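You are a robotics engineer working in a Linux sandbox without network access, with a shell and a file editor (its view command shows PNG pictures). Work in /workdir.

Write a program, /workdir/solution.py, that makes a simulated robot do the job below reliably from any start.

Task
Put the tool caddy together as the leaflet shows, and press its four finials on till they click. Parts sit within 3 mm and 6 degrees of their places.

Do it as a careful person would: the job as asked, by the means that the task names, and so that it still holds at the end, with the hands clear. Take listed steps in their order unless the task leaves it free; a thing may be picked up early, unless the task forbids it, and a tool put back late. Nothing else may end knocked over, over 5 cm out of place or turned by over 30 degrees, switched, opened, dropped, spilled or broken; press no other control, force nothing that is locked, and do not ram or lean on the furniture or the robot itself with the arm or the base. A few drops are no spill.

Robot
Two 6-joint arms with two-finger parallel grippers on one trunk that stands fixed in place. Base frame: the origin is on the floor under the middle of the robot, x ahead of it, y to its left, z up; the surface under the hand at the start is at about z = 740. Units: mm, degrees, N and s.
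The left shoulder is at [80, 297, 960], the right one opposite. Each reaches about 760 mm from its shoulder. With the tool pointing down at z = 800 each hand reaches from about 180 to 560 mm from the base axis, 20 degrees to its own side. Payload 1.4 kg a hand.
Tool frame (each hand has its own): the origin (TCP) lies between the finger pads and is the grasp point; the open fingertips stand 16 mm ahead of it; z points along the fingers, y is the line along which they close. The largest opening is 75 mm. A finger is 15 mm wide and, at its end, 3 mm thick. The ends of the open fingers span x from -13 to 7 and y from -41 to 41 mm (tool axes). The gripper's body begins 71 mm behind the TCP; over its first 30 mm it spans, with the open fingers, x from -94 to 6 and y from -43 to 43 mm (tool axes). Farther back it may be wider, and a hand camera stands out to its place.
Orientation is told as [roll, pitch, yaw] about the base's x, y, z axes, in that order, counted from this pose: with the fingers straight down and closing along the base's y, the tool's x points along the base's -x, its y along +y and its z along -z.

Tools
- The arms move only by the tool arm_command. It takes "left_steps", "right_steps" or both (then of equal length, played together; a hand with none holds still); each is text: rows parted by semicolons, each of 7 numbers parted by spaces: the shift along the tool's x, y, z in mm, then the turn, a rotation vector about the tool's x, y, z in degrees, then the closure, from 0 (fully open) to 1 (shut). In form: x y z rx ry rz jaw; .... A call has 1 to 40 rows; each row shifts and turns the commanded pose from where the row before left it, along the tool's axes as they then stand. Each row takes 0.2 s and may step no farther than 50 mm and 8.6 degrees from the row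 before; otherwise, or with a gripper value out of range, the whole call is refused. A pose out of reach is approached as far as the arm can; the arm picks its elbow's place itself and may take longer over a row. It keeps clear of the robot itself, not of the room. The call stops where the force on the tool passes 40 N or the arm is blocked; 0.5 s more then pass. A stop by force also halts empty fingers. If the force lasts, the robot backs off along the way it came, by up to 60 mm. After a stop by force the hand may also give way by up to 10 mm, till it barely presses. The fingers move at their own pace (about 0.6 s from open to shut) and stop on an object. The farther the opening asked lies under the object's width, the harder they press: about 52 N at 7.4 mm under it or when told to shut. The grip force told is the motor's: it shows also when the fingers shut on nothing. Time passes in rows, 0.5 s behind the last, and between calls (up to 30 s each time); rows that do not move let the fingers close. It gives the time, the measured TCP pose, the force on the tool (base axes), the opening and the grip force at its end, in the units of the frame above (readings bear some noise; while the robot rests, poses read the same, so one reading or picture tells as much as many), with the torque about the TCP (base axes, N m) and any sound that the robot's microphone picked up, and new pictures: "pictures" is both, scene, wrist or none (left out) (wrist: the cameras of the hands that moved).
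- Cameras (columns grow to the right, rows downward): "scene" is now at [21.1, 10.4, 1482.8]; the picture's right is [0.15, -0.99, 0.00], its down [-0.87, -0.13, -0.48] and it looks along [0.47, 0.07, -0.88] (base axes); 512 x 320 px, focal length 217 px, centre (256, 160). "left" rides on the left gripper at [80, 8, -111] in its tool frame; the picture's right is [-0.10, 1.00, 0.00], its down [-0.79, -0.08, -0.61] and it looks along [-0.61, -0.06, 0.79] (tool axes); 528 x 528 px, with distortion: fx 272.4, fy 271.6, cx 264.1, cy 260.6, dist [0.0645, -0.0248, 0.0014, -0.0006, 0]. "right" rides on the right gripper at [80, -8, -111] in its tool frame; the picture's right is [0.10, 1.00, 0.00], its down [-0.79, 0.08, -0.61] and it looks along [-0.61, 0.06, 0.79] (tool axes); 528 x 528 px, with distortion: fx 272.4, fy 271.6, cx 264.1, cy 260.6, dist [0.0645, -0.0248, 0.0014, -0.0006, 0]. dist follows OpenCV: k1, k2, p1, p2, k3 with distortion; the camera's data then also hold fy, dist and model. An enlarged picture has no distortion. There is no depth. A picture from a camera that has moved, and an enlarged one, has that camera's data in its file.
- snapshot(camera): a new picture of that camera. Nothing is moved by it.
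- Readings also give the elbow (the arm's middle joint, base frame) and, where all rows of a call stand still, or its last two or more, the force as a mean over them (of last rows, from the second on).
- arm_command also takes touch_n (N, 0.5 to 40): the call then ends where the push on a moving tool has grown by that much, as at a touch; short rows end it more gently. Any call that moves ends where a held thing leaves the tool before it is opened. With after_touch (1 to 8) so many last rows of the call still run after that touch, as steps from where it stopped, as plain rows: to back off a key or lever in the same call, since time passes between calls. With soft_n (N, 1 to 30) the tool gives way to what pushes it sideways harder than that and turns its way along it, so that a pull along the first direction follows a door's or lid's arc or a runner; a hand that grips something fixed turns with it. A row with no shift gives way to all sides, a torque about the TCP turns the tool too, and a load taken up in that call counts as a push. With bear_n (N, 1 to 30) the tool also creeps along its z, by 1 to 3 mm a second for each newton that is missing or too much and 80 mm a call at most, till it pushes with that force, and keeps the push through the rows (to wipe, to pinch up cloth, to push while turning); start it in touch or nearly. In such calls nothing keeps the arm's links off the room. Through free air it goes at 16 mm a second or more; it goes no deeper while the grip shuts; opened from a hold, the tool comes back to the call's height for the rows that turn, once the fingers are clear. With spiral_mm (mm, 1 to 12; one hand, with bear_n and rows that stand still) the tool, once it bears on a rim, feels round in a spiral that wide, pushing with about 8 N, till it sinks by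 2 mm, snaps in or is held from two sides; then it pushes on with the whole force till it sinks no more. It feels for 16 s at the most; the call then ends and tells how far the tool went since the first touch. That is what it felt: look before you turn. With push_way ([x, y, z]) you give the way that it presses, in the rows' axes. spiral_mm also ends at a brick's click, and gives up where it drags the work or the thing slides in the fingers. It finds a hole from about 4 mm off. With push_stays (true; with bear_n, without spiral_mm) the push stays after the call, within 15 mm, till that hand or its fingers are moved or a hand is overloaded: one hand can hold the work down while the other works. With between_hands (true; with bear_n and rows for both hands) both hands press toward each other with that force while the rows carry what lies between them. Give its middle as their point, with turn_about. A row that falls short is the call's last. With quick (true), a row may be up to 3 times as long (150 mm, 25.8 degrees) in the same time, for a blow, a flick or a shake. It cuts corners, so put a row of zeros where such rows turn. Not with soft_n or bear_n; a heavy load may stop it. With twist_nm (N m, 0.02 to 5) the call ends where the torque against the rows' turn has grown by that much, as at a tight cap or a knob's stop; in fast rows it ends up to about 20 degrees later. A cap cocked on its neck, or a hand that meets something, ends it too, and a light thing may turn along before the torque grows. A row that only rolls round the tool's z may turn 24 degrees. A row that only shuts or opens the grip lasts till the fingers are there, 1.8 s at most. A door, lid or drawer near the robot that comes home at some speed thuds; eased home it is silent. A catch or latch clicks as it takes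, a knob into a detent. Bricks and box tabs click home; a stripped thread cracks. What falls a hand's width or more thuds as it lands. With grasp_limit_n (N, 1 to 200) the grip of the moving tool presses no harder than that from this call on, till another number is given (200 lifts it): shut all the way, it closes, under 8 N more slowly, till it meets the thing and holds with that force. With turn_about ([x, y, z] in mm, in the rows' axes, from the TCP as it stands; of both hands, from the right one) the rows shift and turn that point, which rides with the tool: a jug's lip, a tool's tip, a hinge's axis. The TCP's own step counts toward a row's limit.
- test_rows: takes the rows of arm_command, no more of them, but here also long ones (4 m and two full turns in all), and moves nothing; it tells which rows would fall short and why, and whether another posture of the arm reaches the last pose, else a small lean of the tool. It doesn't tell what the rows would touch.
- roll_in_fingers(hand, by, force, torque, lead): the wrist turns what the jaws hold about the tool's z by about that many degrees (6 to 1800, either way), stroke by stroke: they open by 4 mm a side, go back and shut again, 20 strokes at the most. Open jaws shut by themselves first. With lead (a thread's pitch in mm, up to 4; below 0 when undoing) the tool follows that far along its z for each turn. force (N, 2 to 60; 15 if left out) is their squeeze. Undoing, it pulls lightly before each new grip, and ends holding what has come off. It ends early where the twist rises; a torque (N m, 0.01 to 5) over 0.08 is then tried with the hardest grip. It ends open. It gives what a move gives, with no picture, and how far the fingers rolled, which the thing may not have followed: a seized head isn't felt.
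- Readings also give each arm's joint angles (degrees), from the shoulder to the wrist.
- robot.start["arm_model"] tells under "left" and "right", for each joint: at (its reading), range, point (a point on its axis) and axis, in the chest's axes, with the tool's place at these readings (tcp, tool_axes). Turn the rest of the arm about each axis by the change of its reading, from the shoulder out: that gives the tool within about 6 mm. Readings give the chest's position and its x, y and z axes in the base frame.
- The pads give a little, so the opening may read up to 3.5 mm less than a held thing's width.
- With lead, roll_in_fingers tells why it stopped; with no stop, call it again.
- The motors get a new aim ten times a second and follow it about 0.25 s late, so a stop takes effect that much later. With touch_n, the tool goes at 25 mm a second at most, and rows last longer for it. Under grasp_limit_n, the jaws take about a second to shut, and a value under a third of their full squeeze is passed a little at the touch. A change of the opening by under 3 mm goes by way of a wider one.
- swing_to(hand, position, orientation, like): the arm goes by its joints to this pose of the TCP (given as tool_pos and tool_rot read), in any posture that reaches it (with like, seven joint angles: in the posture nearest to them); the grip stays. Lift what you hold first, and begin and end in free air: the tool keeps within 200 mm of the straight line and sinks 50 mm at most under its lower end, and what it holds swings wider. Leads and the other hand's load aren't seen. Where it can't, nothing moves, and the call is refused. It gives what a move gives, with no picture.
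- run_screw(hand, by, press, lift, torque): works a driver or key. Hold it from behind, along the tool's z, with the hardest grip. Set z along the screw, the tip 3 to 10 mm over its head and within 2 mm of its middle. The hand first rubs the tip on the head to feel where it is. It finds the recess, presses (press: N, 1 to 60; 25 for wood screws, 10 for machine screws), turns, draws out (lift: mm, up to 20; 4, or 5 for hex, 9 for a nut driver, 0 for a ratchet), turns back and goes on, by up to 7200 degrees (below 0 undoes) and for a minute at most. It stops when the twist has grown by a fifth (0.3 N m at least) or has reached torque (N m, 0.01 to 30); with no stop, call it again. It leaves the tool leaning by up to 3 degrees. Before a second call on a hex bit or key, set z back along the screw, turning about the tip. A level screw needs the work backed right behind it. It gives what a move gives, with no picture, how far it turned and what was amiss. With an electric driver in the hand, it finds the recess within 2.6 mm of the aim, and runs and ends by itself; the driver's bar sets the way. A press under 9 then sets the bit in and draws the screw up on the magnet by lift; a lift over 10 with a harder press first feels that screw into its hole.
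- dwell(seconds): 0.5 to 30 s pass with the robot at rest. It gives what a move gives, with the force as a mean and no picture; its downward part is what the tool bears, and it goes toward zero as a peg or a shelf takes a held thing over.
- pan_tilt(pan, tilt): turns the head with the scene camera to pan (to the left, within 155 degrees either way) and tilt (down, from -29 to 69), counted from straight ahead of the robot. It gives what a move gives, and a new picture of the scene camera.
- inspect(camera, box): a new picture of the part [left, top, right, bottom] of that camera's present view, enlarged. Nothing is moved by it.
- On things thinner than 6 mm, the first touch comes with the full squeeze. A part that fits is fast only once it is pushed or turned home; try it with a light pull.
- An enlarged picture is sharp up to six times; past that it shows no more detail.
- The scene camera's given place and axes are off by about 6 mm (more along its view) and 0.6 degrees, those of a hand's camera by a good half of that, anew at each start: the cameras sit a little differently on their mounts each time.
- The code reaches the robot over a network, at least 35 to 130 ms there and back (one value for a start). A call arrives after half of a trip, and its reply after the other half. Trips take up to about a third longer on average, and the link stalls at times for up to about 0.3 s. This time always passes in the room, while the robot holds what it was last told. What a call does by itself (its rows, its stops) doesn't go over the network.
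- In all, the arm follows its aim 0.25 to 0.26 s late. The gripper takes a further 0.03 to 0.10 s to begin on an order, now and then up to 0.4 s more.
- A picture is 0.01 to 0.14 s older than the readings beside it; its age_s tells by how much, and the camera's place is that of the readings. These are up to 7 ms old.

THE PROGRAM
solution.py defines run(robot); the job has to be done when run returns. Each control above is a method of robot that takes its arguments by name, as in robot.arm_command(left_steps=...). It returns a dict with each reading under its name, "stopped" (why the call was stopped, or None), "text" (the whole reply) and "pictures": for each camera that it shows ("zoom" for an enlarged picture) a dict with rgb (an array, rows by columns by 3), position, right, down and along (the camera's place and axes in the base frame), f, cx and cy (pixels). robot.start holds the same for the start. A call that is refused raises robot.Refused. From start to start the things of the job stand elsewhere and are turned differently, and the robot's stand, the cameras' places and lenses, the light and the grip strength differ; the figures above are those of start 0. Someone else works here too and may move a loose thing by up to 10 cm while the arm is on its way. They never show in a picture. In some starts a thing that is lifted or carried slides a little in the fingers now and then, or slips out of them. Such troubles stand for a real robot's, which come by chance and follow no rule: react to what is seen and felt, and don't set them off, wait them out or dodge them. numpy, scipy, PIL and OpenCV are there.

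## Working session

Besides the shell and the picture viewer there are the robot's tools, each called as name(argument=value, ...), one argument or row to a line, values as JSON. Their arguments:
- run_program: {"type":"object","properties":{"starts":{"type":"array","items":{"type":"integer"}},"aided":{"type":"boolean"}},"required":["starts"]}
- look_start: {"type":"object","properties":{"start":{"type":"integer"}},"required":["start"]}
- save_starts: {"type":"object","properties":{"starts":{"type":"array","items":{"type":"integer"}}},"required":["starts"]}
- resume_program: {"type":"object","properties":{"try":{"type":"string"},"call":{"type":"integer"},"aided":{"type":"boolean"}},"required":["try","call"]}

Start 0 reads:
t: 0.0
left_tool_pos: [300.1, 260.4, 975.8]
left_tool_rot: [0.8, 0.0, -0.4]
left_ft_force: [0.0, -0.4, 0.0]
left_ft_torque: [0.04, 0.0, 0.0]
left_opening: 75.0
left_gripper_force: 0.0
left_joint angles: [8.5, 3.3, 0.0, 102.1, 74.6, 90.8, 8.0]
left_elbow: [94.6, 294.3, 1223.6]
right_tool_pos: [260.9, -70.1, 996.5]
right_tool_rot: [0.6, 0.3, 0.9]
right_ft_force: [-1.5, -0.5, -0.5]
right_ft_torque: [0.05, 0.01, 0.01]
right_opening: 74.9
right_gripper_force: 0.0
right_joint angles: [43.0, 14.0, 0.0, 85.1, 80.6, 89.4, 42.1]
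right_elbow: [121.3, -242.8, 1215.8]
chest position: [0.2, 0.0, 960.0]
chest axes: [[1.0, 0.0004, 0.0], [-0.0004, 1.0, 0.0], [0.0, 0.0, 1.0]]
head pan, tilt: [8.8, 61.4]
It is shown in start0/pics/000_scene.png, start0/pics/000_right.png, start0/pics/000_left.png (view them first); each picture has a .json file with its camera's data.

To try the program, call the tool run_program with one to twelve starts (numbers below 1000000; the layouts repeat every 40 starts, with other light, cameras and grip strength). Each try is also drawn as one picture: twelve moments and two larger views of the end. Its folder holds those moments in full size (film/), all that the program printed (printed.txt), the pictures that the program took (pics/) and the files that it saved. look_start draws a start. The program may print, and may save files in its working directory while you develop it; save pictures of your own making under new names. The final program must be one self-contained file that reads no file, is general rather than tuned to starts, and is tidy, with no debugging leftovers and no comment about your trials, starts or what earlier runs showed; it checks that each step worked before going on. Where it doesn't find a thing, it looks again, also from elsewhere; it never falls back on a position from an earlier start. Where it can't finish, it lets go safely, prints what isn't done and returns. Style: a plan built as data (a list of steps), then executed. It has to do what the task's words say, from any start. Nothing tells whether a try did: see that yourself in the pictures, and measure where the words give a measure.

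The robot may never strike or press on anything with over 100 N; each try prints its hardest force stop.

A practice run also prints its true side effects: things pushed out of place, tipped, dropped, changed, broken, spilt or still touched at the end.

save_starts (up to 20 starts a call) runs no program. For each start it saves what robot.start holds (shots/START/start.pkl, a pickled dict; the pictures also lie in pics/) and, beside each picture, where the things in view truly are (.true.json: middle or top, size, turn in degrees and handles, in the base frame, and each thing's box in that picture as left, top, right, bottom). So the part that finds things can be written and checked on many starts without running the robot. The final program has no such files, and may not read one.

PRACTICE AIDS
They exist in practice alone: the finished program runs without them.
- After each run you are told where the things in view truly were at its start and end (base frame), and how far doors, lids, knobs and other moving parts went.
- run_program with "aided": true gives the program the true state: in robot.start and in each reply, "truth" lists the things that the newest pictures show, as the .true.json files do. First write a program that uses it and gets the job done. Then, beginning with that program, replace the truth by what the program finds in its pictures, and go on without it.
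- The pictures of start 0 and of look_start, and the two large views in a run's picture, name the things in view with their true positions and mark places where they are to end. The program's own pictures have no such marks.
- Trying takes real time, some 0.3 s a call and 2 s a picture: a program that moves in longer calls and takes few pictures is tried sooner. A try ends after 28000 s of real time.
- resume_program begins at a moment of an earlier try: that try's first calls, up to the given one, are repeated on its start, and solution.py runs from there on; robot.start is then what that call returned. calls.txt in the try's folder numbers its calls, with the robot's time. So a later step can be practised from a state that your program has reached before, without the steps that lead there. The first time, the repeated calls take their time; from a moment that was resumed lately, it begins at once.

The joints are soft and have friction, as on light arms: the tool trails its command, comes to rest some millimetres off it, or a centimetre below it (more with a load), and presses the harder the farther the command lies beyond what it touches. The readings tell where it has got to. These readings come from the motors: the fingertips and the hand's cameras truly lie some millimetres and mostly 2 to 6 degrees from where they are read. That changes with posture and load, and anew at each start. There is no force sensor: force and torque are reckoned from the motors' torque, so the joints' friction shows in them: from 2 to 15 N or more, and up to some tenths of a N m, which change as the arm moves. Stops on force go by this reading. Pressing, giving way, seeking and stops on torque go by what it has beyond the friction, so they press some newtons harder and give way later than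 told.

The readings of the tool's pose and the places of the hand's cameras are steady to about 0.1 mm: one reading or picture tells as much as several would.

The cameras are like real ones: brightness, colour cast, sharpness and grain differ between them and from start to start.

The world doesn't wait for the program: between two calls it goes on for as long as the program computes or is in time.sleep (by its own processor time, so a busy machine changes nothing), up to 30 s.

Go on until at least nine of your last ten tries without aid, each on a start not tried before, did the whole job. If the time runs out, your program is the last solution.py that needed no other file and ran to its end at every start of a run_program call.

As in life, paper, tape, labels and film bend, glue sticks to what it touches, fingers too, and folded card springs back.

```bash
cd /workdir; ls -laR . | head -50; for f in start0/pics/*.json; do echo $f; cat $f; echo; done; nproc; free -g; python3 -V
```

```text
.:
total 16
drwxr-xr-x  4 agent agent 4096 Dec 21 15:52 .
drwxr-xr-x 22 root  root  4096 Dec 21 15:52 ..
drwxr-xr-x  2 agent agent 4096 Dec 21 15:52 pics
drwxr-xr-x  3 agent agent 4096 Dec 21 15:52 start0

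./pics:
total 8
drwxr-xr-x 2 agent agent 4096 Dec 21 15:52 .
drwxr-xr-x 4 agent agent 4096 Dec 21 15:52 ..

./start0:
total 12
drwxr-xr-x 3 agent agent 4096 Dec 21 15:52 .
drwxr-xr-x 4 agent agent 4096 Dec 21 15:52 ..
drwxr-xr-x 2 agent agent 4096 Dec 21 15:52 pics

./start0/pics:
total 944
drwxr-xr-x 2 agent agent   4096 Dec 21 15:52 .
drwxr-xr-x 3 agent agent   4096 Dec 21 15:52 ..
-rw-r--r-- 1 agent agent    275 Jan  1  1970 000_left.json
-rw-r--r-- 1 agent agent 353254 Jan  1  1970 000_left.png
-rw-r--r-- 1 agent agent    274 Jan  1  1970 000_right.json
-rw-r--r-- 1 agent agent 336832 Jan  1  1970 000_right.png
-rw-r--r-- 1 agent agent    192 Jan  1  1970 000_scene.json
-rw-r--r-- 1 agent agent 249598 Jan  1  1970 000_scene.png
start0/pics/000_left.json
{"position": [220.0, 266.6, 1086.9], "right": [0.1036, 0.9945, 0.0137], "down": [0.7863, -0.0904, 0.6111], "along": [0.609, -0.0525, -0.7915], "f": 272.4, "cx": 264.1, "cy": 260.6, "fy": 271.6, "dist": [0.0645, -0.0248, 0.0014, -0.0006, 0], "model": "radial", "age_s": 0.051}
start0/pics/000_right.json
{"position": [179.9, -80.5, 1106.9], "right": [-0.1135, 0.9935, 0.0109], "down": [0.7887, 0.0834, 0.6091], "along": [0.6042, 0.0778, -0.793], "f": 272.4, "cx": 264.1, "cy": 260.6, "fy": 271.6, "dist": [0.0645, -0.0248, 0.0014, -0.0006, 0], "model": "radial", "age_s": 0.024}
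start0/pics/000_scene.json
{"position": [21.1, 10.4, 1482.8], "right": [0.153, -0.9882, 0.0], "down": [-0.8677, -0.1343, -0.4786], "along": [0.4729, 0.0732, -0.878], "f": 216.8, "cx": 256.0, "cy": 160.0, "age_s": 0.048}
2
               total        used        free      shared  buff/cache   available
Mem:               3           0           3           0           0           3
Swap:              0           0           0
Python 3.13.15
```

View /workdir/start0/pics/000_scene.png

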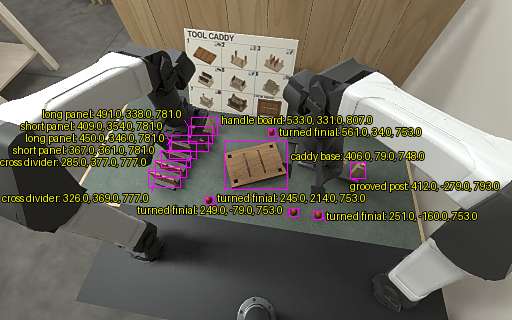

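View /workdir/start0/pics/000_right.png

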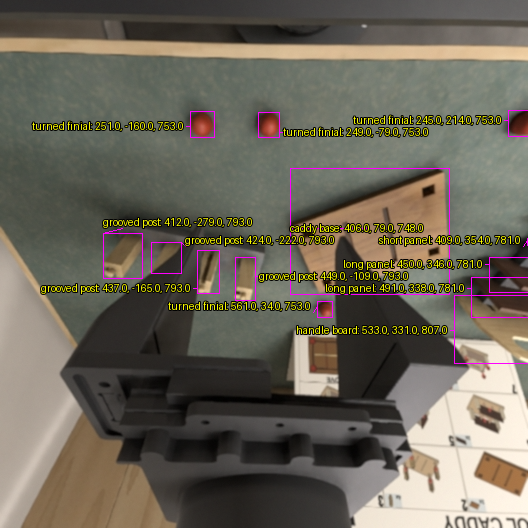

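View /workdir/start0/pics/000_left.png

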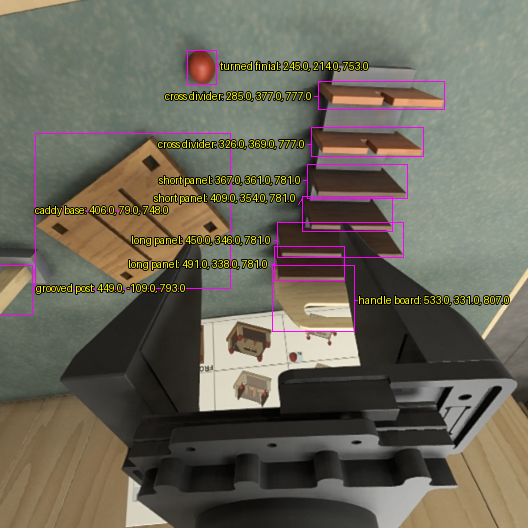

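save_starts(
  starts=[0,1,2,3,4,5,6,7,8,9,10,11,12,13,14,15,16,17,18,19],
)

```text
shots/0: start.pkl, pics/000_scene.true.json, pics/000_right.true.json, pics/000_left.true.json
shots/1: start.pkl, pics/000_scene.true.json, pics/000_right.true.json, pics/000_left.true.json
shots/2: start.pkl, pics/000_scene.true.json, pics/000_right.true.json, pics/000_left.true.json
shots/3: start.pkl, pics/000_scene.true.json, pics/000_right.true.json, pics/000_left.true.json
shots/4: start.pkl, pics/000_scene.true.json, pics/000_right.true.json, pics/000_left.true.json
shots/5: start.pkl, pics/000_scene.true.json, pics/000_right.true.json, pics/000_left.true.json
shots/6: start.pkl, pics/000_scene.true.json, pics/000_right.true.json, pics/000_left.true.json
shots/7: start.pkl, pics/000_scene.true.json, pics/000_right.true.json, pics/000_left.true.json
shots/8: start.pkl, pics/000_scene.true.json, pics/000_right.true.json, pics/000_left.true.json
shots/9: start.pkl, pics/000_scene.true.json, pics/000_right.true.json, pics/000_left.true.json
shots/10: start.pkl, pics/000_scene.true.json, pics/000_right.true.json, pics/000_left.true.json
shots/11: start.pkl, pics/000_scene.true.json, pics/000_right.true.json, pics/000_left.true.json
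shots/12: start.pkl, pics/000_scene.true.json, pics/000_right.true.json, pics/000_left.true.json
shots/13: start.pkl, pics/000_scene.true.json, pics/000_right.true.json, pics/000_left.true.json
shots/14: start.pkl, pics/000_scene.true.json, pics/000_right.true.json, pics/000_left.true.json
shots/15: start.pkl, pics/000_scene.true.json, pics/000_right.true.json, pics/000_left.true.json
shots/16: start.pkl, pics/000_scene.true.json, pics/000_right.true.json, pics/000_left.true.json
shots/17: start.pkl, pics/000_scene.true.json, pics/000_right.true.json, pics/000_left.true.json
shots/18: start.pkl, pics/000_scene.true.json, pics/000_right.true.json, pics/000_left.true.json
shots/19: start.pkl, pics/000_scene.true.json, pics/000_right.true.json, pics/000_left.true.json
```

look_start(
  start=1,
)

```text
t: 0.0
left_tool_pos: [340.0, 197.4, 955.6]
left_tool_rot: [-0.6, 0.5, -0.4]
left_ft_force: [-0.4, 0.7, -0.6]
left_ft_torque: [-0.03, -0.01, -0.02]
left_opening: 75.0
left_gripper_force: 0.1
left_joint angles: [17.2, 15.3, 0.0, 92.8, 72.2, 89.3, 16.9]
left_elbow: [143.8, 275.0, 1214.8]
right_tool_pos: [281.8, -426.1, 951.9]
right_tool_rot: [-0.1, 1.5, -0.7]
right_ft_force: [-0.5, 0.6, -1.3]
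right_ft_torque: [-0.03, 0.06, -0.01]
right_opening: 75.1
right_gripper_force: 0.1
right_joint angles: [-25.1, 6.5, 0.0, 104.4, 70.4, 90.7, -24.4]
right_elbow: [105.6, -321.0, 1221.6]
chest position: [0.0, -0.2, 960.2]
chest axes: [[1.0, 0.0, 0.0], [0.0, 1.0, 0.0], [0.0, 0.0, 1.0]]
head pan, tilt: [11.4, 56.4]
pictures: runs/002_start1/pics/000_scene.png, runs/002_start1/pics/000_right.png, runs/002_start1/pics/000_left.png
```

```bash
cd /workdir; ls -R shots/0 runs; cat shots/0/pics/000_scene.true.json; echo; python3 -c "
import pickle
s=pickle.load(open('shots/0/start.pkl','rb'))
for k,v in s.items():
    if k=='pictures':
        for c,p in v.items(): print(c,{a:(b if a!='rgb' else b.shape) for a,b in p.items()})
    else: print(k,repr(v))
"; pip list 2>/dev/null
```

```text
runs:
002_start1

runs/002_start1:
pics

runs/002_start1/pics:
000_left.json
000_left.png
000_right.json
000_right.png
000_scene.json
000_scene.png

shots/0:
pics
start.pkl

shots/0/pics:
000_left.json
000_left.png
000_left.true.json
000_right.json
000_right.png
000_right.true.json
000_scene.json
000_scene.png
000_scene.true.json
{"time_s": 0.0, "things": [{"name": "caddy base", "centre": [406.0, 79.0, 748.0], "size": [204.0, 144.0, 16.0], "yaw": -66.0, "tilt": 0, "foot_top_z": [740.0, 756.0], "box": [224, 141, 287, 189]}, {"name": "grooved post", "centre": [449.0, -109.0, 793.0], "size": [22.0, 22.0, 95.0], "yaw": -102.0, "tilt": 0, "foot_top_z": [746.0, 841.0]}, {"name": "grooved post", "centre": [437.0, -165.0, 793.0], "size": [22.0, 22.0, 95.0], "yaw": 168.0, "tilt": 0, "foot_top_z": [746.0, 841.0]}, {"name": "grooved post", "centre": [424.0, -222.0, 793.0], "size": [22.0, 22.0, 95.0], "yaw": -12.0, "tilt": 0, "foot_top_z": [746.0, 841.0]}, {"name": "grooved post", "centre": [412.0, -279.0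, 793.0], "size": [22.0, 22.0, 95.0], "yaw": -102.0, "tilt": 0, "foot_top_z": [746.0, 841.0], "box": [350, 162, 365, 178]}, {"name": "cross divider", "centre": [285.0, 377.0, 777.0], "size": [99.0, 6.0, 62.0], "yaw": -101.0, "tilt": 0, "foot_top_z": [746.0, 808.0], "box": [148, 171, 180, 187]}, {"name": "short panel", "centre": [367.0, 361.0, 781.0], "size": [95.0, 6.0, 70.0], "yaw": -101.0, "tilt": 0, "foot_top_z": [746.0, 816.0], "box": [161, 150, 190, 167]}, {"name": "long panel", "centre": [450.0, 346.0, 781.0], "size": [155.0, 6.0, 70.0], "yaw": -101.0, "tilt": 0, "foot_top_z": [746.0, 816.0], "box": [171, 135, 208, 151]}, {"name": "cross divider", "centre": [326.0, 369.0, 777.0], "size": [99.0, 6.0, 62.0], "yaw": -101.0, "tilt": 0, "foot_top_z": [746.0, 808.0], "box": [155, 160, 186, 177]}, {"name": "short panel", "centre": [409.0, 354.0, 781.0], "size": [95.0, 6.0, 70.0], "yaw": -101.0, "tilt": 0, "foot_top_z": [746.0, 816.0], "box": [169, 141, 196, 158]}, {"name": "long panel", "centre": [491.0, 338.0, 781.0], "size": [155.0, 6.0, 70.0], "yaw": -101.0, "tilt": 0, "foot_top_z": [746.0, 816.0], "box": [188, 126, 212, 143]}, {"name": "handle board", "centre": [533.0, 331.0, 807.0], "size": [158.0, 6.0, 122.0], "yaw": -101.0, "tilt": 0, "foot_top_z": [746.0, 868.0], "box": [191, 117, 217, 135]}, {"name": "turned finial", "centre": [561.0, 34.0, 753.0], "size": [26.0, 26.0, 25.0], "yaw": -20.0, "tilt": 0, "foot_top_z": [740.0, 765.0], "box": [268, 128, 275, 136]}, {"name": "turned finial", "centre": [245.0, 214.0, 753.0], "size": [26.0, 26.0, 25.0], "yaw": -156.0, "tilt": 0, "foot_top_z": [740.0, 765.0], "box": [205, 196, 213, 204]}, {"name": "turned finial", "centre": [251.0, -160.0, 753.0], "size": [26.0, 26.0, 25.0], "yaw": 30.0, "tilt": 0, "foot_top_z": [740.0, 765.0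], "box": [313, 211, 322, 219]}, {"name": "turned finial", "centre": [249.0, -79.0, 753.0], "size": [26.0, 26.0, 25.0], "yaw": -6.0, "tilt": 0, "foot_top_z": [740.0, 765.0], "box": [289, 208, 298, 216]}]}
stopped None
text 't: 0.0\nleft_tool_pos: [300.1, 260.4, 975.8]\nleft_tool_rot: [0.8, 0.0, -0.4]\nleft_ft_force: [0.0, -0.4, 0.0]\nleft_ft_torque: [0.04, 0.0, 0.0]\nleft_opening: 75.0\nleft_gripper_force: 0.0\nleft_joint angles: [8.5, 3.3, 0.0, 102.1, 74.6, 90.8, 8.0]\nleft_elbow: [94.6, 294.3, 1223.6]\nright_tool_pos: [260.9, -70.1, 996.5]\nright_tool_rot: [0.6, 0.3, 0.9]\nright_ft_force: [-1.5, -0.5, -0.5]\nright_ft_torque: [0.05, 0.01, 0.01]\nright_opening: 74.9\nright_gripper_force: 0.0\nright_joint angles: [43.0, 14.0, 0.0, 85.1, 80.6, 89.4, 42.1]\nright_elbow: [121.3, -242.8, 1215.8]\nchest position: [0.2, 0.0, 960.0]\nchest axes: [[1.0, 0.0004, 0.0], [-0.0004, 1.0, 0.0], [0.0, 0.0, 1.0]]\nhead pan, tilt: [8.8, 61.4]'
t 0.0
left_tool_pos [300.1, 260.4, 975.8]
left_tool_rot [0.8, 0.0, -0.4]
left_ft_force [0.0, -0.4, 0.0]
left_ft_torque [0.04, 0.0, 0.0]
left_opening 75.0
left_gripper_force 0.0
left_joint angles [8.5, 3.3, 0.0, 102.1, 74.6, 90.8, 8.0]
left_elbow [94.6, 294.3, 1223.6]
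right_tool_pos [260.9, -70.1, 996.5]
right_tool_rot [0.6, 0.3, 0.9]
right_ft_force [-1.5, -0.5, -0.5]
right_ft_torque [0.05, 0.01, 0.01]
right_opening 74.9
right_gripper_force 0.0
right_joint angles [43.0, 14.0, 0.0, 85.1, 80.6, 89.4, 42.1]
right_elbow [121.3, -242.8, 1215.8]
chest position [0.2, 0.0, 960.0]
chest axes [[1.0, 0.0004, 0.0], [-0.0004, 1.0, 0.0], [0.0, 0.0, 1.0]]
head pan, tilt [8.8, 61.4]
scene {'position': array([  21.1,   10.4, 1482.8]), 'right': array([ 0.153 , -0.9882,  0.    ]), 'down': array([-0.8677, -0.1343, -0.4786]), 'along': array([ 0.4729,  0.0732, -0.878 ]), 'f': 216.8, 'cx': 256.0, 'cy': 160.0, 'age_s': 0.048, 'rgb': (320, 512, 3)}
right {'position': array([ 179.9,  -80.5, 1106.9]), 'right': array([-0.1135,  0.9935,  0.0109]), 'down': array([0.7887, 0.0834, 0.6091]), 'along': array([ 0.6042,  0.0778, -0.793 ]), 'f': 272.4, 'cx': 264.1, 'cy': 260.6, 'fy': 271.6, 'dist': array([ 0.0645, -0.0248,  0.0014, -0.0006,  0.    ]), 'model': 'radial', 'age_s': 0.024, 'rgb': (528, 528, 3)}
left {'position': array([ 220. ,  266.6, 1086.9]), 'right': array([0.1036, 0.9945, 0.0137]), 'down': array([ 0.7863, -0.0904,  0.6111]), 'along': array([ 0.609 , -0.0525, -0.7915]), 'f': 272.4, 'cx': 264.1, 'cy': 260.6, 'fy': 271.6, 'dist': array([ 0.0645, -0.0248,  0.0014, -0.0006,  0.    ]), 'model': 'radial', 'age_s': 0.051, 'rgb': (528, 528, 3)}
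arm_model {'left': {'at': [8.48, 3.31, 0.0, 102.15, 74.64, 90.76, 8.04], 'range': [[-148.0, 173.0], [-88.0, 118.0], [0.0, 0.0], [2.0, 175.0], [-88.0, 88.0], [2.0, 178.0], [-118.0, 118.0]], 'point': [[60.0, 300.0, -40.9], [79.8, 297.0, 0.0], [79.8, 297.0, 0.0], [94.9, 294.8, 263.6], [344.2, 257.6, 256.1], [383.2, 251.8, 182.0], [344.1, 258.1, 146.8]], 'axis': [[0.0, 0.0, -1.0], [0.1474, 0.9891, 0.0], [0.0, 0.0, 0.0], [0.1474, 0.9891, 0.0], [0.1474, 0.9891, 0.0], [0.9891, -0.1474, -0.0018], [-0.0002, -0.0134, 0.9999]], 'slides': [False, False, False, False, False, False, False], 'tcp': [300.1, 260.2, 15.8], 'tool_axes': [[-1.0, 0.0076, -0.0001], [0.0076, 0.9999, 0.0134], [0.0002, 0.0134, -0.9999]]}, 'right': {'at': [42.97, 14.05, 0.0, 85.13, 80.65, 89.38, 42.13], 'range': [[-148.0, 173.0], [-88.0, 118.0], [0.0, 0.0], [2.0, 175.0], [-88.0, 88.0], [2.0, 178.0], [-118.0, 118.0]], 'point': [[60.0, -300.0, -40.9], [74.6, -286.3, 0.0], [74.6, -286.3, 0.0], [121.5, -242.7, 256.1], [305.5, -71.3, 276.3], [334.6, -44.2, 202.4], [305.5, -70.8, 167.0]], 'axis': [[0.0, 0.0, 1.0], [-0.6817, 0.7317, 0.0], [0.0, 0.0, 0.0], [-0.6817, 0.7317, 0.0], [-0.6817, 0.7317, 0.0], [-0.7317, -0.6817, -0.0031], [-0.0052, 0.0101, -0.9999]], 'slides': [False, False, False, False, False, False, False], 'tcp': [260.8, -70.1, 36.2], 'tool_axes': [[-0.9999, -0.0148, 0.005], [-0.0147, 0.9998, 0.0102], [-0.0052, 0.0101, -0.9999]]}}
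```

View /workdir/runs/002_start1/pics/000_scene.png

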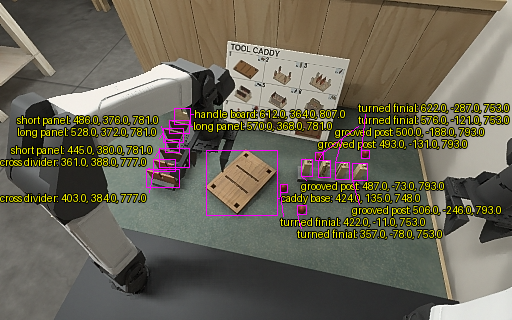

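```bash
cd /workdir; cat > lay.py <<'E'
import json,glob,sys
for s in range(int(sys.argv[1]),int(sys.argv[2])):
    th={}
    for c in ['scene','left','right']:
        for t in json.load(open(f'shots/{s}/pics/000_{c}.true.json'))['things']:
            th[(t['name'],tuple(t['centre']))]=t
    print('---',s)
    names={}
    for (n,c),t in th.items(): names.setdefault(n,[]).append(t)
    for n,ts in names.items():
        print('  ',n,ts[0]['size'],' '.join(f"({t['centre'][0]:.0f},{t['centre'][1]:.0f},{t['centre'][2]:.0f}|{t['yaw']:.0f})" for t in ts))
E
python3 lay.py 0 20
python3 -c "
from PIL import Image
W=Image.new('RGB',(512*4,320*5))
for s in range(20):
    W.paste(Image.open(f'shots/{s}/pics/000_scene.png'),((s%4)*512,(s//4)*320))
W.save('pics/all0.png')"
```

```text
--- 0
   caddy base [204.0, 144.0, 16.0] (406,79,748|-66)
   grooved post [22.0, 22.0, 95.0] (449,-109,793|-102) (437,-165,793|168) (424,-222,793|-12) (412,-279,793|-102)
   cross divider [99.0, 6.0, 62.0] (285,377,777|-101) (326,369,777|-101)
   short panel [95.0, 6.0, 70.0] (367,361,781|-101) (409,354,781|-101)
   long panel [155.0, 6.0, 70.0] (450,346,781|-101) (491,338,781|-101)
   handle board [158.0, 6.0, 122.0] (533,331,807|-101)
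   turned finial [26.0, 26.0, 25.0] (561,34,753|-20) (245,214,753|-156) (251,-160,753|30) (249,-79,753|-6)
--- 1
   caddy base [204.0, 144.0, 16.0] (424,135,748|151)
   grooved post [22.0, 22.0, 95.0] (487,-73,793|-84) (493,-131,793|-174) (500,-188,793|6) (506,-246,793|-84)
   cross divider [99.0, 6.0, 62.0] (361,388,777|-95) (403,384,777|-95)
   short panel [95.0, 6.0, 70.0] (445,380,781|-95) (486,376,781|-95)
   long panel [155.0, 6.0, 70.0] (528,372,781|-95) (570,368,781|-95)
   handle board [158.0, 6.0, 122.0] (612,364,807|-95)
   turned finial [26.0, 26.0, 25.0] (422,-11,753|-106) (576,-121,753|26) (357,-78,753|-110) (622,-287,753|-58)
--- 2
   caddy base [204.0, 144.0, 16.0] (432,107,748|14)
   grooved post [22.0, 22.0, 95.0] (580,-40,793|-107) (563,-96,793|163) (547,-151,793|-17)
   cross divider [99.0, 6.0, 62.0] (343,411,777|-104) (384,401,777|-104)
   short panel [95.0, 6.0, 70.0] (425,391,781|-104) (465,381,781|-104)
   long panel [155.0, 6.0, 70.0] (506,371,781|-104) (547,361,781|-104)
   handle board [158.0, 6.0, 122.0] (588,351,807|-104)
   turned finial [26.0, 26.0, 25.0] (403,-122,753|-119) (663,-145,753|-147) (537,-322,753|-159)
   panel rack [80.0, 290.0, 20.0] (465,381,750|-104)
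   post rack [220.0, 52.0, 20.0] (555,-124,750|-107)
--- 3
   caddy base [204.0, 144.0, 16.0] (520,26,748|34)
   grooved post [22.0, 22.0, 95.0] (595,-219,793|-108) (576,-274,793|162) (540,-384,793|-108)
   cross divider [99.0, 6.0, 62.0] (489,234,777|-84) (531,238,777|-84)
   short panel [95.0, 6.0, 70.0] (572,243,781|-84) (614,248,781|-84)
   long panel [155.0, 6.0, 70.0] (656,252,781|-84) (698,257,781|-84)
   handle board [158.0, 6.0, 122.0] (739,262,807|-84)
   turned finial [26.0, 26.0, 25.0] (456,-185,753|145) (518,-460,753|86) (389,-134,753|75) (459,-454,753|-146)
   post rack [220.0, 52.0, 20.0] (567,-302,750|-108)
--- 4
   caddy base [204.0, 144.0, 16.0] (517,2,748|16)
   grooved post [22.0, 22.0, 95.0] (412,-161,793|-73) (429,-216,793|-163) (445,-272,793|17) (462,-327,793|-73)
   cross divider [99.0, 6.0, 62.0] (352,294,777|-84) (394,298,777|-84)
   short panel [95.0, 6.0, 70.0] (436,302,781|-84) (477,307,781|-84)
   long panel [155.0, 6.0, 70.0] (519,311,781|-84) (561,315,781|-84)
   handle board [158.0, 6.0, 122.0] (603,320,807|-84)
   turned finial [26.0, 26.0, 25.0] (548,-312,753|-59) (274,-453,753|126) (324,-334,753|-68) (298,-63,753|-46)
--- 5
   caddy base [204.0, 144.0, 16.0] (331,149,748|-173)
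   grooved post [22.0, 22.0, 95.0] (378,-87,793|-77) (391,-143,793|-167) (404,-200,793|13) (417,-256,793|-77)
   cross divider [99.0, 6.0, 62.0] (274,423,777|-96) (315,418,777|-96)
   short panel [95.0, 6.0, 70.0] (357,414,781|-96) (399,409,781|-96)
   long panel [155.0, 6.0, 70.0] (440,405,781|-96) (482,400,781|-96)
   handle board [158.0, 6.0, 122.0] (524,395,807|-96)
   turned finial [26.0, 26.0, 25.0] (384,23,753|40) (481,27,753|-132) (456,-319,753|180) (311,-7,753|-134)
--- 6
   caddy base [204.0, 144.0, 16.0] (459,191,748|-172)
   grooved post [22.0, 22.0, 95.0] (536,-88,793|-115) (511,-140,793|155) (487,-193,793|-25) (462,-246,793|-115)
   cross divider [99.0, 6.0, 62.0] (252,369,777|-81) (293,376,777|-81)
   short panel [95.0, 6.0, 70.0] (335,383,781|-81) (376,390,781|-81)
   long panel [155.0, 6.0, 70.0] (418,396,781|-81) (459,403,781|-81)
   handle board [158.0, 6.0, 122.0] (500,410,807|-81)
   turned finial [26.0, 26.0, 25.0] (333,-171,753|-38) (509,-9,753|58) (230,200,753|169) (376,-250,753|-97)
--- 7
   caddy base [204.0, 144.0, 16.0] (358,35,748|-18)
   grooved post [22.0, 22.0, 95.0] (438,-243,793|-111) (417,-297,793|159) (396,-351,793|-21) (375,-405,793|-111)
   cross divider [99.0, 6.0, 62.0] (362,305,777|-99) (404,299,777|-99)
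   short panel [95.0, 6.0, 70.0] (445,292,781|-99) (487,286,781|-99)
   long panel [155.0, 6.0, 70.0] (528,280,781|-99) (570,274,781|-99)
   handle board [158.0, 6.0, 122.0] (611,267,807|-99)
   turned finial [26.0, 26.0, 25.0] (447,-165,753|-78) (348,-101,753|-20) (299,-203,753|-70) (301,-359,753|36)
--- 8
   caddy base [204.0, 144.0, 16.0] (539,99,748|84)
   grooved post [22.0, 22.0, 95.0] (556,-126,793|-89) (558,-184,793|-179) (559,-242,793|1) (561,-300,793|-89)
   cross divider [99.0, 6.0, 62.0] (361,382,777|-101) (402,374,777|-101)
   short panel [95.0, 6.0, 70.0] (443,366,781|-101) (484,359,781|-101)
   long panel [155.0, 6.0, 70.0] (526,351,781|-101) (567,343,781|-101)
   handle board [158.0, 6.0, 122.0] (608,335,807|-101)
   turned finial [26.0, 26.0, 25.0] (323,-155,753|94) (377,-52,753|101) (645,-59,753|-173) (417,-122,753|157)
--- 9
   caddy base [204.0, 144.0, 16.0] (390,60,748|17)
   grooved post [22.0, 22.0, 95.0] (421,-133,793|-101) (410,-190,793|169) (399,-247,793|-11) (389,-304,793|-101)
   cross divider [99.0, 6.0, 62.0] (339,307,777|-89) (381,308,777|-89)
   short panel [95.0, 6.0, 70.0] (423,308,781|-89) (465,309,781|-89)
   long panel [155.0, 6.0, 70.0] (507,309,781|-89) (549,310,781|-89)
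   handle board [158.0, 6.0, 122.0] (591,310,807|-89)
   turned finial [26.0, 26.0, 25.0] (444,197,753|114) (231,177,753|-155) (542,9,753|-94) (285,-211,753|-135)
--- 10
   caddy base [204.0, 144.0, 16.0] (486,81,748|156)
   grooved post [22.0, 22.0, 95.0] (491,-83,793|-111) (470,-137,793|159) (449,-191,793|-21) (428,-245,793|-111)
   cross divider [99.0, 6.0, 62.0] (254,382,777|-114) (292,365,777|-114)
   short panel [95.0, 6.0, 70.0] (330,348,781|-114) (369,331,781|-114)
   long panel [155.0, 6.0, 70.0] (407,315,781|-114) (446,298,781|-114)
   handle board [158.0, 6.0, 122.0] (484,281,807|-114)
   turned finial [26.0, 26.0, 25.0] (281,-284,753|64) (624,-125,753|55) (237,29,753|-13) (430,-431,753|60)
--- 11
   caddy base [204.0, 144.0, 16.0] (339,101,748|-133)
   grooved post [22.0, 22.0, 95.0] (413,-150,793|-104) (399,-206,793|166) (385,-262,793|-14) (371,-319,793|-104)
   cross divider [99.0, 6.0, 62.0] (371,401,777|-113) (410,385,777|-113)
   short panel [95.0, 6.0, 70.0] (448,368,781|-113) (487,352,781|-113)
   long panel [155.0, 6.0, 70.0] (525,335,781|-113) (564,318,781|-113)
   handle board [158.0, 6.0, 122.0] (603,302,807|-113)
   turned finial [26.0, 26.0, 25.0] (528,-96,753|67) (521,-267,753|84) (648,-297,753|158) (350,-59,753|156)
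--- 12
   caddy base [204.0, 144.0, 16.0] (468,-19,748|152)
   grooved post [22.0, 22.0, 95.0] (559,-215,793|-112) (538,-269,793|158) (516,-323,793|-22) (495,-377,793|-112)
   cross divider [99.0, 6.0, 62.0] (260,276,777|-72) (300,289,777|-72)
   short panel [95.0, 6.0, 70.0] (340,302,781|-72) (380,315,781|-72)
   long panel [155.0, 6.0, 70.0] (420,328,781|-72) (460,341,781|-72)
   handle board [158.0, 6.0, 122.0] (500,354,807|-72)
   turned finial [26.0, 26.0, 25.0] (333,-257,753|-159) (389,130,753|-165) (292,-412,753|77) (397,-227,753|121)
--- 13
   caddy base [204.0, 144.0, 16.0] (479,15,748|-106)
   grooved post [22.0, 22.0, 95.0] (508,-171,793|-97) (501,-228,793|173) (493,-286,793|-7) (486,-343,793|-97)
   cross divider [99.0, 6.0, 62.0] (325,317,777|-100) (367,310,777|-100)
   short panel [95.0, 6.0, 70.0] (408,302,781|-100) (450,295,781|-100)
   long panel [155.0, 6.0, 70.0] (491,288,781|-100) (532,281,781|-100)
   handle board [158.0, 6.0, 122.0] (574,274,807|-100)
   turned finial [26.0, 26.0, 25.0] (589,-309,753|-151) (325,-36,753|-85) (301,-270,753|-103) (418,-203,753|-161)
--- 14
   caddy base [204.0, 144.0, 16.0] (459,66,748|171)
   grooved post [22.0, 22.0, 95.0] (498,-151,793|-85) (509,-267,793|5) (515,-325,793|-85)
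   cross divider [99.0, 6.0, 62.0] (413,342,777|-110) (452,328,777|-110)
   short panel [95.0, 6.0, 70.0] (491,313,781|-110) (531,299,781|-110)
   long panel [155.0, 6.0, 70.0] (570,284,781|-110) (610,269,781|-110)
   handle board [158.0, 6.0, 122.0] (649,255,807|-110)
   turned finial [26.0, 26.0, 25.0] (322,190,753|-150) (268,-371,753|9) (340,-272,753|125) (577,-158,753|69)
   post rack [220.0, 52.0, 20.0] (507,-238,750|-85)
--- 15
   caddy base [204.0, 144.0, 16.0] (496,114,748|-163)
   grooved post [22.0, 22.0, 95.0] (494,-162,793|-88) (496,-220,793|-178) (498,-278,793|2) (500,-336,793|-88)
   cross divider [99.0, 6.0, 62.0] (355,308,777|-84) (397,312,777|-84)
   short panel [95.0, 6.0, 70.0] (439,316,781|-84) (480,321,781|-84)
   long panel [155.0, 6.0, 70.0] (522,325,781|-84) (564,329,781|-84)
   handle board [158.0, 6.0, 122.0] (606,333,807|-84)
   turned finial [26.0, 26.0, 25.0] (596,-136,753|-122) (556,-53,753|10) (591,-382,753|163) (432,-198,753|-124)
--- 16
   caddy base [204.0, 144.0, 16.0] (461,59,748|93)
   grooved post [22.0, 22.0, 95.0] (455,-133,793|-59) (485,-183,793|-149) (515,-232,793|31) (545,-282,793|-59)
   cross divider [99.0, 6.0, 62.0] (351,392,777|-119) (388,371,777|-119)
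   short panel [95.0, 6.0, 70.0] (425,351,781|-119) (461,330,781|-119)
   long panel [155.0, 6.0, 70.0] (498,310,781|-119) (534,289,781|-119)
   handle board [158.0, 6.0, 122.0] (571,269,807|-119)
   turned finial [26.0, 26.0, 25.0] (593,-2,753|118) (325,6,753|-156) (385,-420,753|-50) (381,-357,753|17)
--- 17
   caddy base [204.0, 144.0, 16.0] (269,133,748|30)
   grooved post [22.0, 22.0, 95.0] (412,-201,793|-81) (420,-258,793|-171) (429,-316,793|9) (438,-373,793|-81)
   cross divider [99.0, 6.0, 62.0] (282,351,777|-85) (324,355,777|-85)
   short panel [95.0, 6.0, 70.0] (366,359,781|-85) (408,362,781|-85)
   long panel [155.0, 6.0, 70.0] (449,366,781|-85) (491,370,781|-85)
   handle board [158.0, 6.0, 122.0] (533,373,807|-85)
   turned finial [26.0, 26.0, 25.0] (332,-65,753|43) (244,-151,753|12) (519,-122,753|-115) (248,-264,753|53)
--- 18
   caddy base [204.0, 144.0, 16.0] (363,55,748|145)
   grooved post [22.0, 22.0, 95.0] (271,-196,793|-61) (299,-247,793|-151) (327,-298,793|29) (355,-349,793|-61)
   cross divider [99.0, 6.0, 62.0] (297,327,777|-99) (339,321,777|-99)
   short panel [95.0, 6.0, 70.0] (381,314,781|-99) (422,308,781|-99)
   long panel [155.0, 6.0, 70.0] (464,302,781|-99) (505,295,781|-99)
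   handle board [158.0, 6.0, 122.0] (547,289,807|-99)
   turned finial [26.0, 26.0, 25.0] (203,-126,753|-92) (360,-127,753|8) (520,-263,753|62)
   post rack [220.0, 52.0, 20.0] (313,-272,750|-61)
--- 19
   caddy base [204.0, 144.0, 16.0] (281,77,748|-64)
   grooved post [22.0, 22.0, 95.0] (382,-124,793|-77) (395,-181,793|-167) (407,-237,793|13) (420,-294,793|-77)
   cross divider [99.0, 6.0, 62.0] (176,304,777|-77) (217,313,777|-77)
   short panel [95.0, 6.0, 70.0] (258,323,781|-77) (299,332,781|-77)
   long panel [155.0, 6.0, 70.0] (340,341,781|-77) (381,351,781|-77)
   handle board [158.0, 6.0, 122.0] (422,360,807|-77)
   turned finial [26.0, 26.0, 25.0] (501,-172,753|179) (247,-231,753|-179) (296,-134,753|-149) (343,-387,753|17)
```

View /workdir/pics/all0.png

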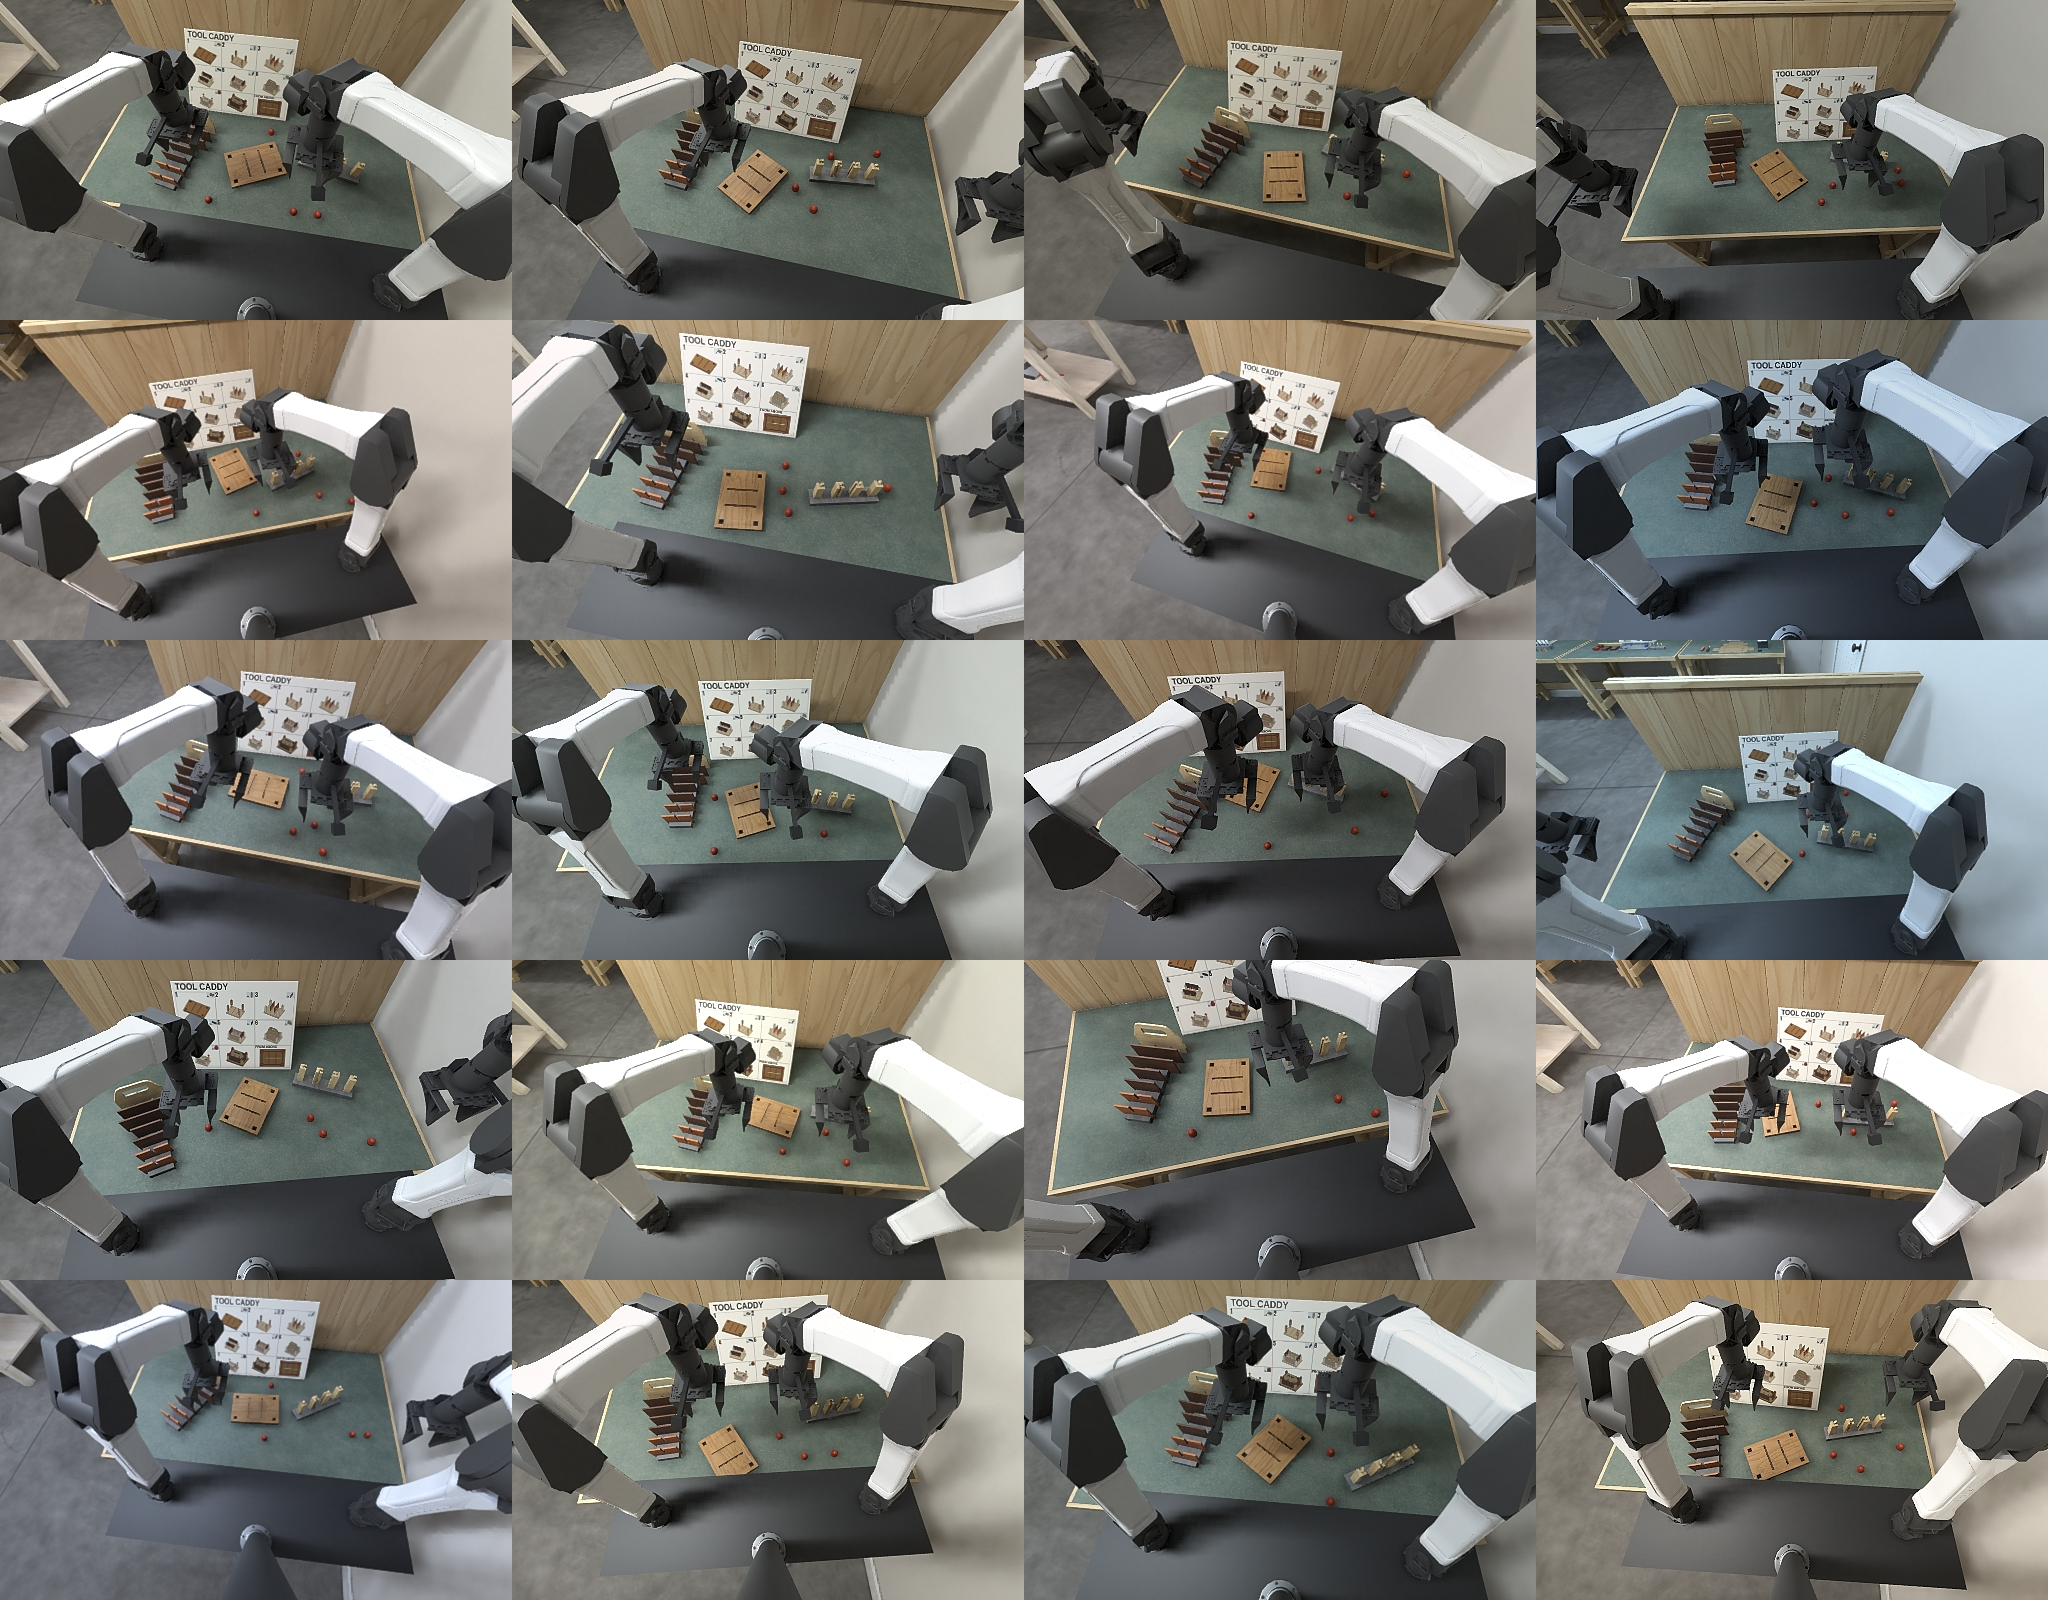

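```bash
cd /workdir; cat > solution.py <<'E'
import numpy as np
def run(robot):
    print([m for m in dir(robot) if not m.startswith('_')])
    for box in ([160,5,305,125],[165,25,235,85],[200,25,270,85],[235,30,305,90],[165,55,235,115],[200,60,270,120],[235,60,305,120],[195,145,265,215],[290,150,385,195],[110,100,200,200]):
        r=robot.inspect(camera='scene',box=box)
        z=r['pictures']['zoom']
        print({a:(b if a!='rgb' else b.shape) for a,b in z.items()}, r['text'])
    print(r.keys())
    print(robot.start.get('truth'))
E
```

```text
(no output)
```

run_program(
  starts=[5],
  aided=true,
)

```text
start 5: the program ran to its end; ended at 1 s after 10 calls; force stops 0; side effects: none; picture: runs/003_start5/film.png
truly, at the start (base frame, mm): caddy base middle [331.0, 149.0, 748.0], turned -173.0 degrees; grooved post middle [378.0, -87.0, 793.0], turned -77.0 degrees; grooved post middle [391.0, -143.0, 793.0], turned -167.0 degrees; grooved post middle [404.0, -200.0, 793.0], turned 13.0 degrees; grooved post middle [417.0, -256.0, 793.0], turned -77.0 degrees; cross divider middle [274.0, 423.0, 777.0], turned -96.0 degrees; short panel middle [357.0, 414.0, 781.0], turned -96.0 degrees; long panel middle [440.0, 405.0, 781.0], turned -96.0 degrees; cross divider middle [315.0, 418.0, 777.0], turned -96.0 degrees; short panel middle [399.0, 409.0, 781.0], turned -96.0 degrees; long panel middle [482.0, 400.0, 781.0], turned -96.0 degrees; handle board middle [524.0, 395.0, 807.0], turned -96.0 degrees; turned finial middle [384.0, 23.0, 753.0], turned 40.0 degrees; turned finial middle [481.0, 27.0, 753.0], turned -132.0 degrees; turned finial middle [456.0, -319.0, 753.0], turned 180.0 degrees; turned finial middle [311.0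, -7.0, 753.0], turned -134.0 degrees
truly, at the end (base frame, mm): caddy base middle [331.0, 149.0, 748.0], turned -173.0 degrees; grooved post middle [378.0, -87.0, 793.0], turned -77.0 degrees; grooved post middle [391.0, -143.0, 793.0], turned -167.0 degrees; grooved post middle [404.0, -200.0, 793.0], turned 13.0 degrees; grooved post middle [417.0, -256.0, 793.0], turned -77.0 degrees; cross divider middle [274.0, 423.0, 777.0], turned -96.0 degrees; short panel middle [357.0, 414.0, 781.0], turned -96.0 degrees; long panel middle [440.0, 405.0, 781.0], turned -96.0 degrees; cross divider middle [315.0, 418.0, 777.0], turned -96.0 degrees; short panel middle [399.0, 409.0, 781.0], turned -96.0 degrees; long panel middle [482.0, 400.0, 781.0], turned -96.0 degrees; handle board middle [524.0, 395.0, 807.0], turned -96.0 degrees; turned finial middle [384.0, 23.0, 753.0], turned 40.0 degrees; turned finial middle [481.0, 27.0, 753.0], turned -132.0 degrees; turned finial middle [456.0, -319.0, 753.0], turned 180.0 degrees; turned finial middle [311.0, -7.0, 753.0], turned -134.0 degrees
]), 'f': 795.7, 'cx': 579.2, 'cy': 192.0, 'age_s': 0.027, 'rgb': (320, 512, 3)} 3.20 times; it has an f, cx and cy of its own
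dict_keys(['stopped', 'text', '3.20 times; it has an f, cx and cy of its own', 'truth', 'pictures'])
[{'name': 'caddy base', 'centre': [331.0, 149.0, 748.0], 'size': [204.0, 144.0, 16.0], 'yaw': -173.0, 'tilt': 0, 'foot_top_z': [740.0, 756.0]}, {'name': 'grooved post', 'centre': [378.0, -87.0, 793.0], 'size': [22.0, 22.0, 95.0], 'yaw': -77.0, 'tilt': 0, 'foot_top_z': [746.0, 841.0]}, {'name': 'grooved post', 'centre': [391.0, -143.0, 793.0], 'size': [22.0, 22.0, 95.0], 'yaw': -167.0, 'tilt': 0, 'foot_top_z': [746.0, 841.0]}, {'name': 'grooved post', 'centre': [404.0, -200.0, 793.0], 'size': [22.0, 22.0, 95.0], 'yaw': 13.0, 'tilt': 0, 'foot_top_z': [746.0, 841.0]}, {'name': 'grooved post', 'centre': [417.0, -256.0, 793.0], 'size': [22.0, 22.0, 95.0], 'yaw': -77.0, 'tilt': 0, 'foot_top_z': [746.0, 841.0]}, {'name': 'cross divider', 'centre': [274.0, 423.0, 777.0], 'size': [99.0, 6.0, 62.0], 'yaw': -96.0, 'tilt': 0, 'foot_top_z': [746.0, 808.0]}, {'name': 'short panel', 'centre': [357.0, 414.0, 781.0], 'size': [95.0, 6.0, 70.0], 'yaw': -96.0, 'tilt': 0, 'foot_top_z': [746.0, 816.0]}, {'name': 'long panel', 'centre': [440.0, 405.0, 781.0], 'size': [155.0, 6.0, 70.0], 'yaw': -96.0, 'tilt': 0, 'foot_top_z': [746.0, 816.0]}, {'name': 'cross divider', 'centre': [315.0, 418.0, 777.0], 'size': [99.0, 6.0, 62.0], 'yaw': -96.0, 'tilt': 0, 'foot_top_z': [746.0, 808.0]}, {'name': 'short panel', 'centre': [399.0, 409.0, 781.0], 'size': [95.0, 6.0, 70.0], 'yaw': -96.0, 'tilt': 0, 'foot_top_z': [746.0, 816.0]}, {'name': 'long panel', 'centre': [482.0, 400.0, 781.0], 'size': [155.0, 6.0, 70.0], 'yaw': -96.0, 'tilt': 0, 'foot_top_z': [746.0, 816.0]}, {'name': 'handle board', 'centre': [524.0, 395.0, 807.0], 'size': [158.0, 6.0, 122.0], 'yaw': -96.0, 'tilt': 0, 'foot_top_z': [746.0, 868.0]},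 {'name': 'turned finial', 'centre': [384.0, 23.0, 753.0], 'size': [26.0, 26.0, 25.0], 'yaw': 40.0, 'tilt': 0, 'foot_top_z': [740.0, 765.0]}, {'name': 'turned finial', 'centre': [481.0, 27.0, 753.0], 'size': [26.0, 26.0, 25.0], 'yaw': -132.0, 'tilt': 0, 'foot_top_z': [740.0, 765.0]}, {'name': 'turned finial', 'centre': [456.0, -319.0, 753.0], 'size': [26.0, 26.0, 25.0], 'yaw': 180.0, 'tilt': 0, 'foot_top_z': [740.0, 765.0]}, {'name': 'turned finial', 'centre': [311.0, -7.0, 753.0], 'size': [26.0, 26.0, 25.0], 'yaw': -134.0, 'tilt': 0, 'foot_top_z': [740.0, 765.0]}]
```

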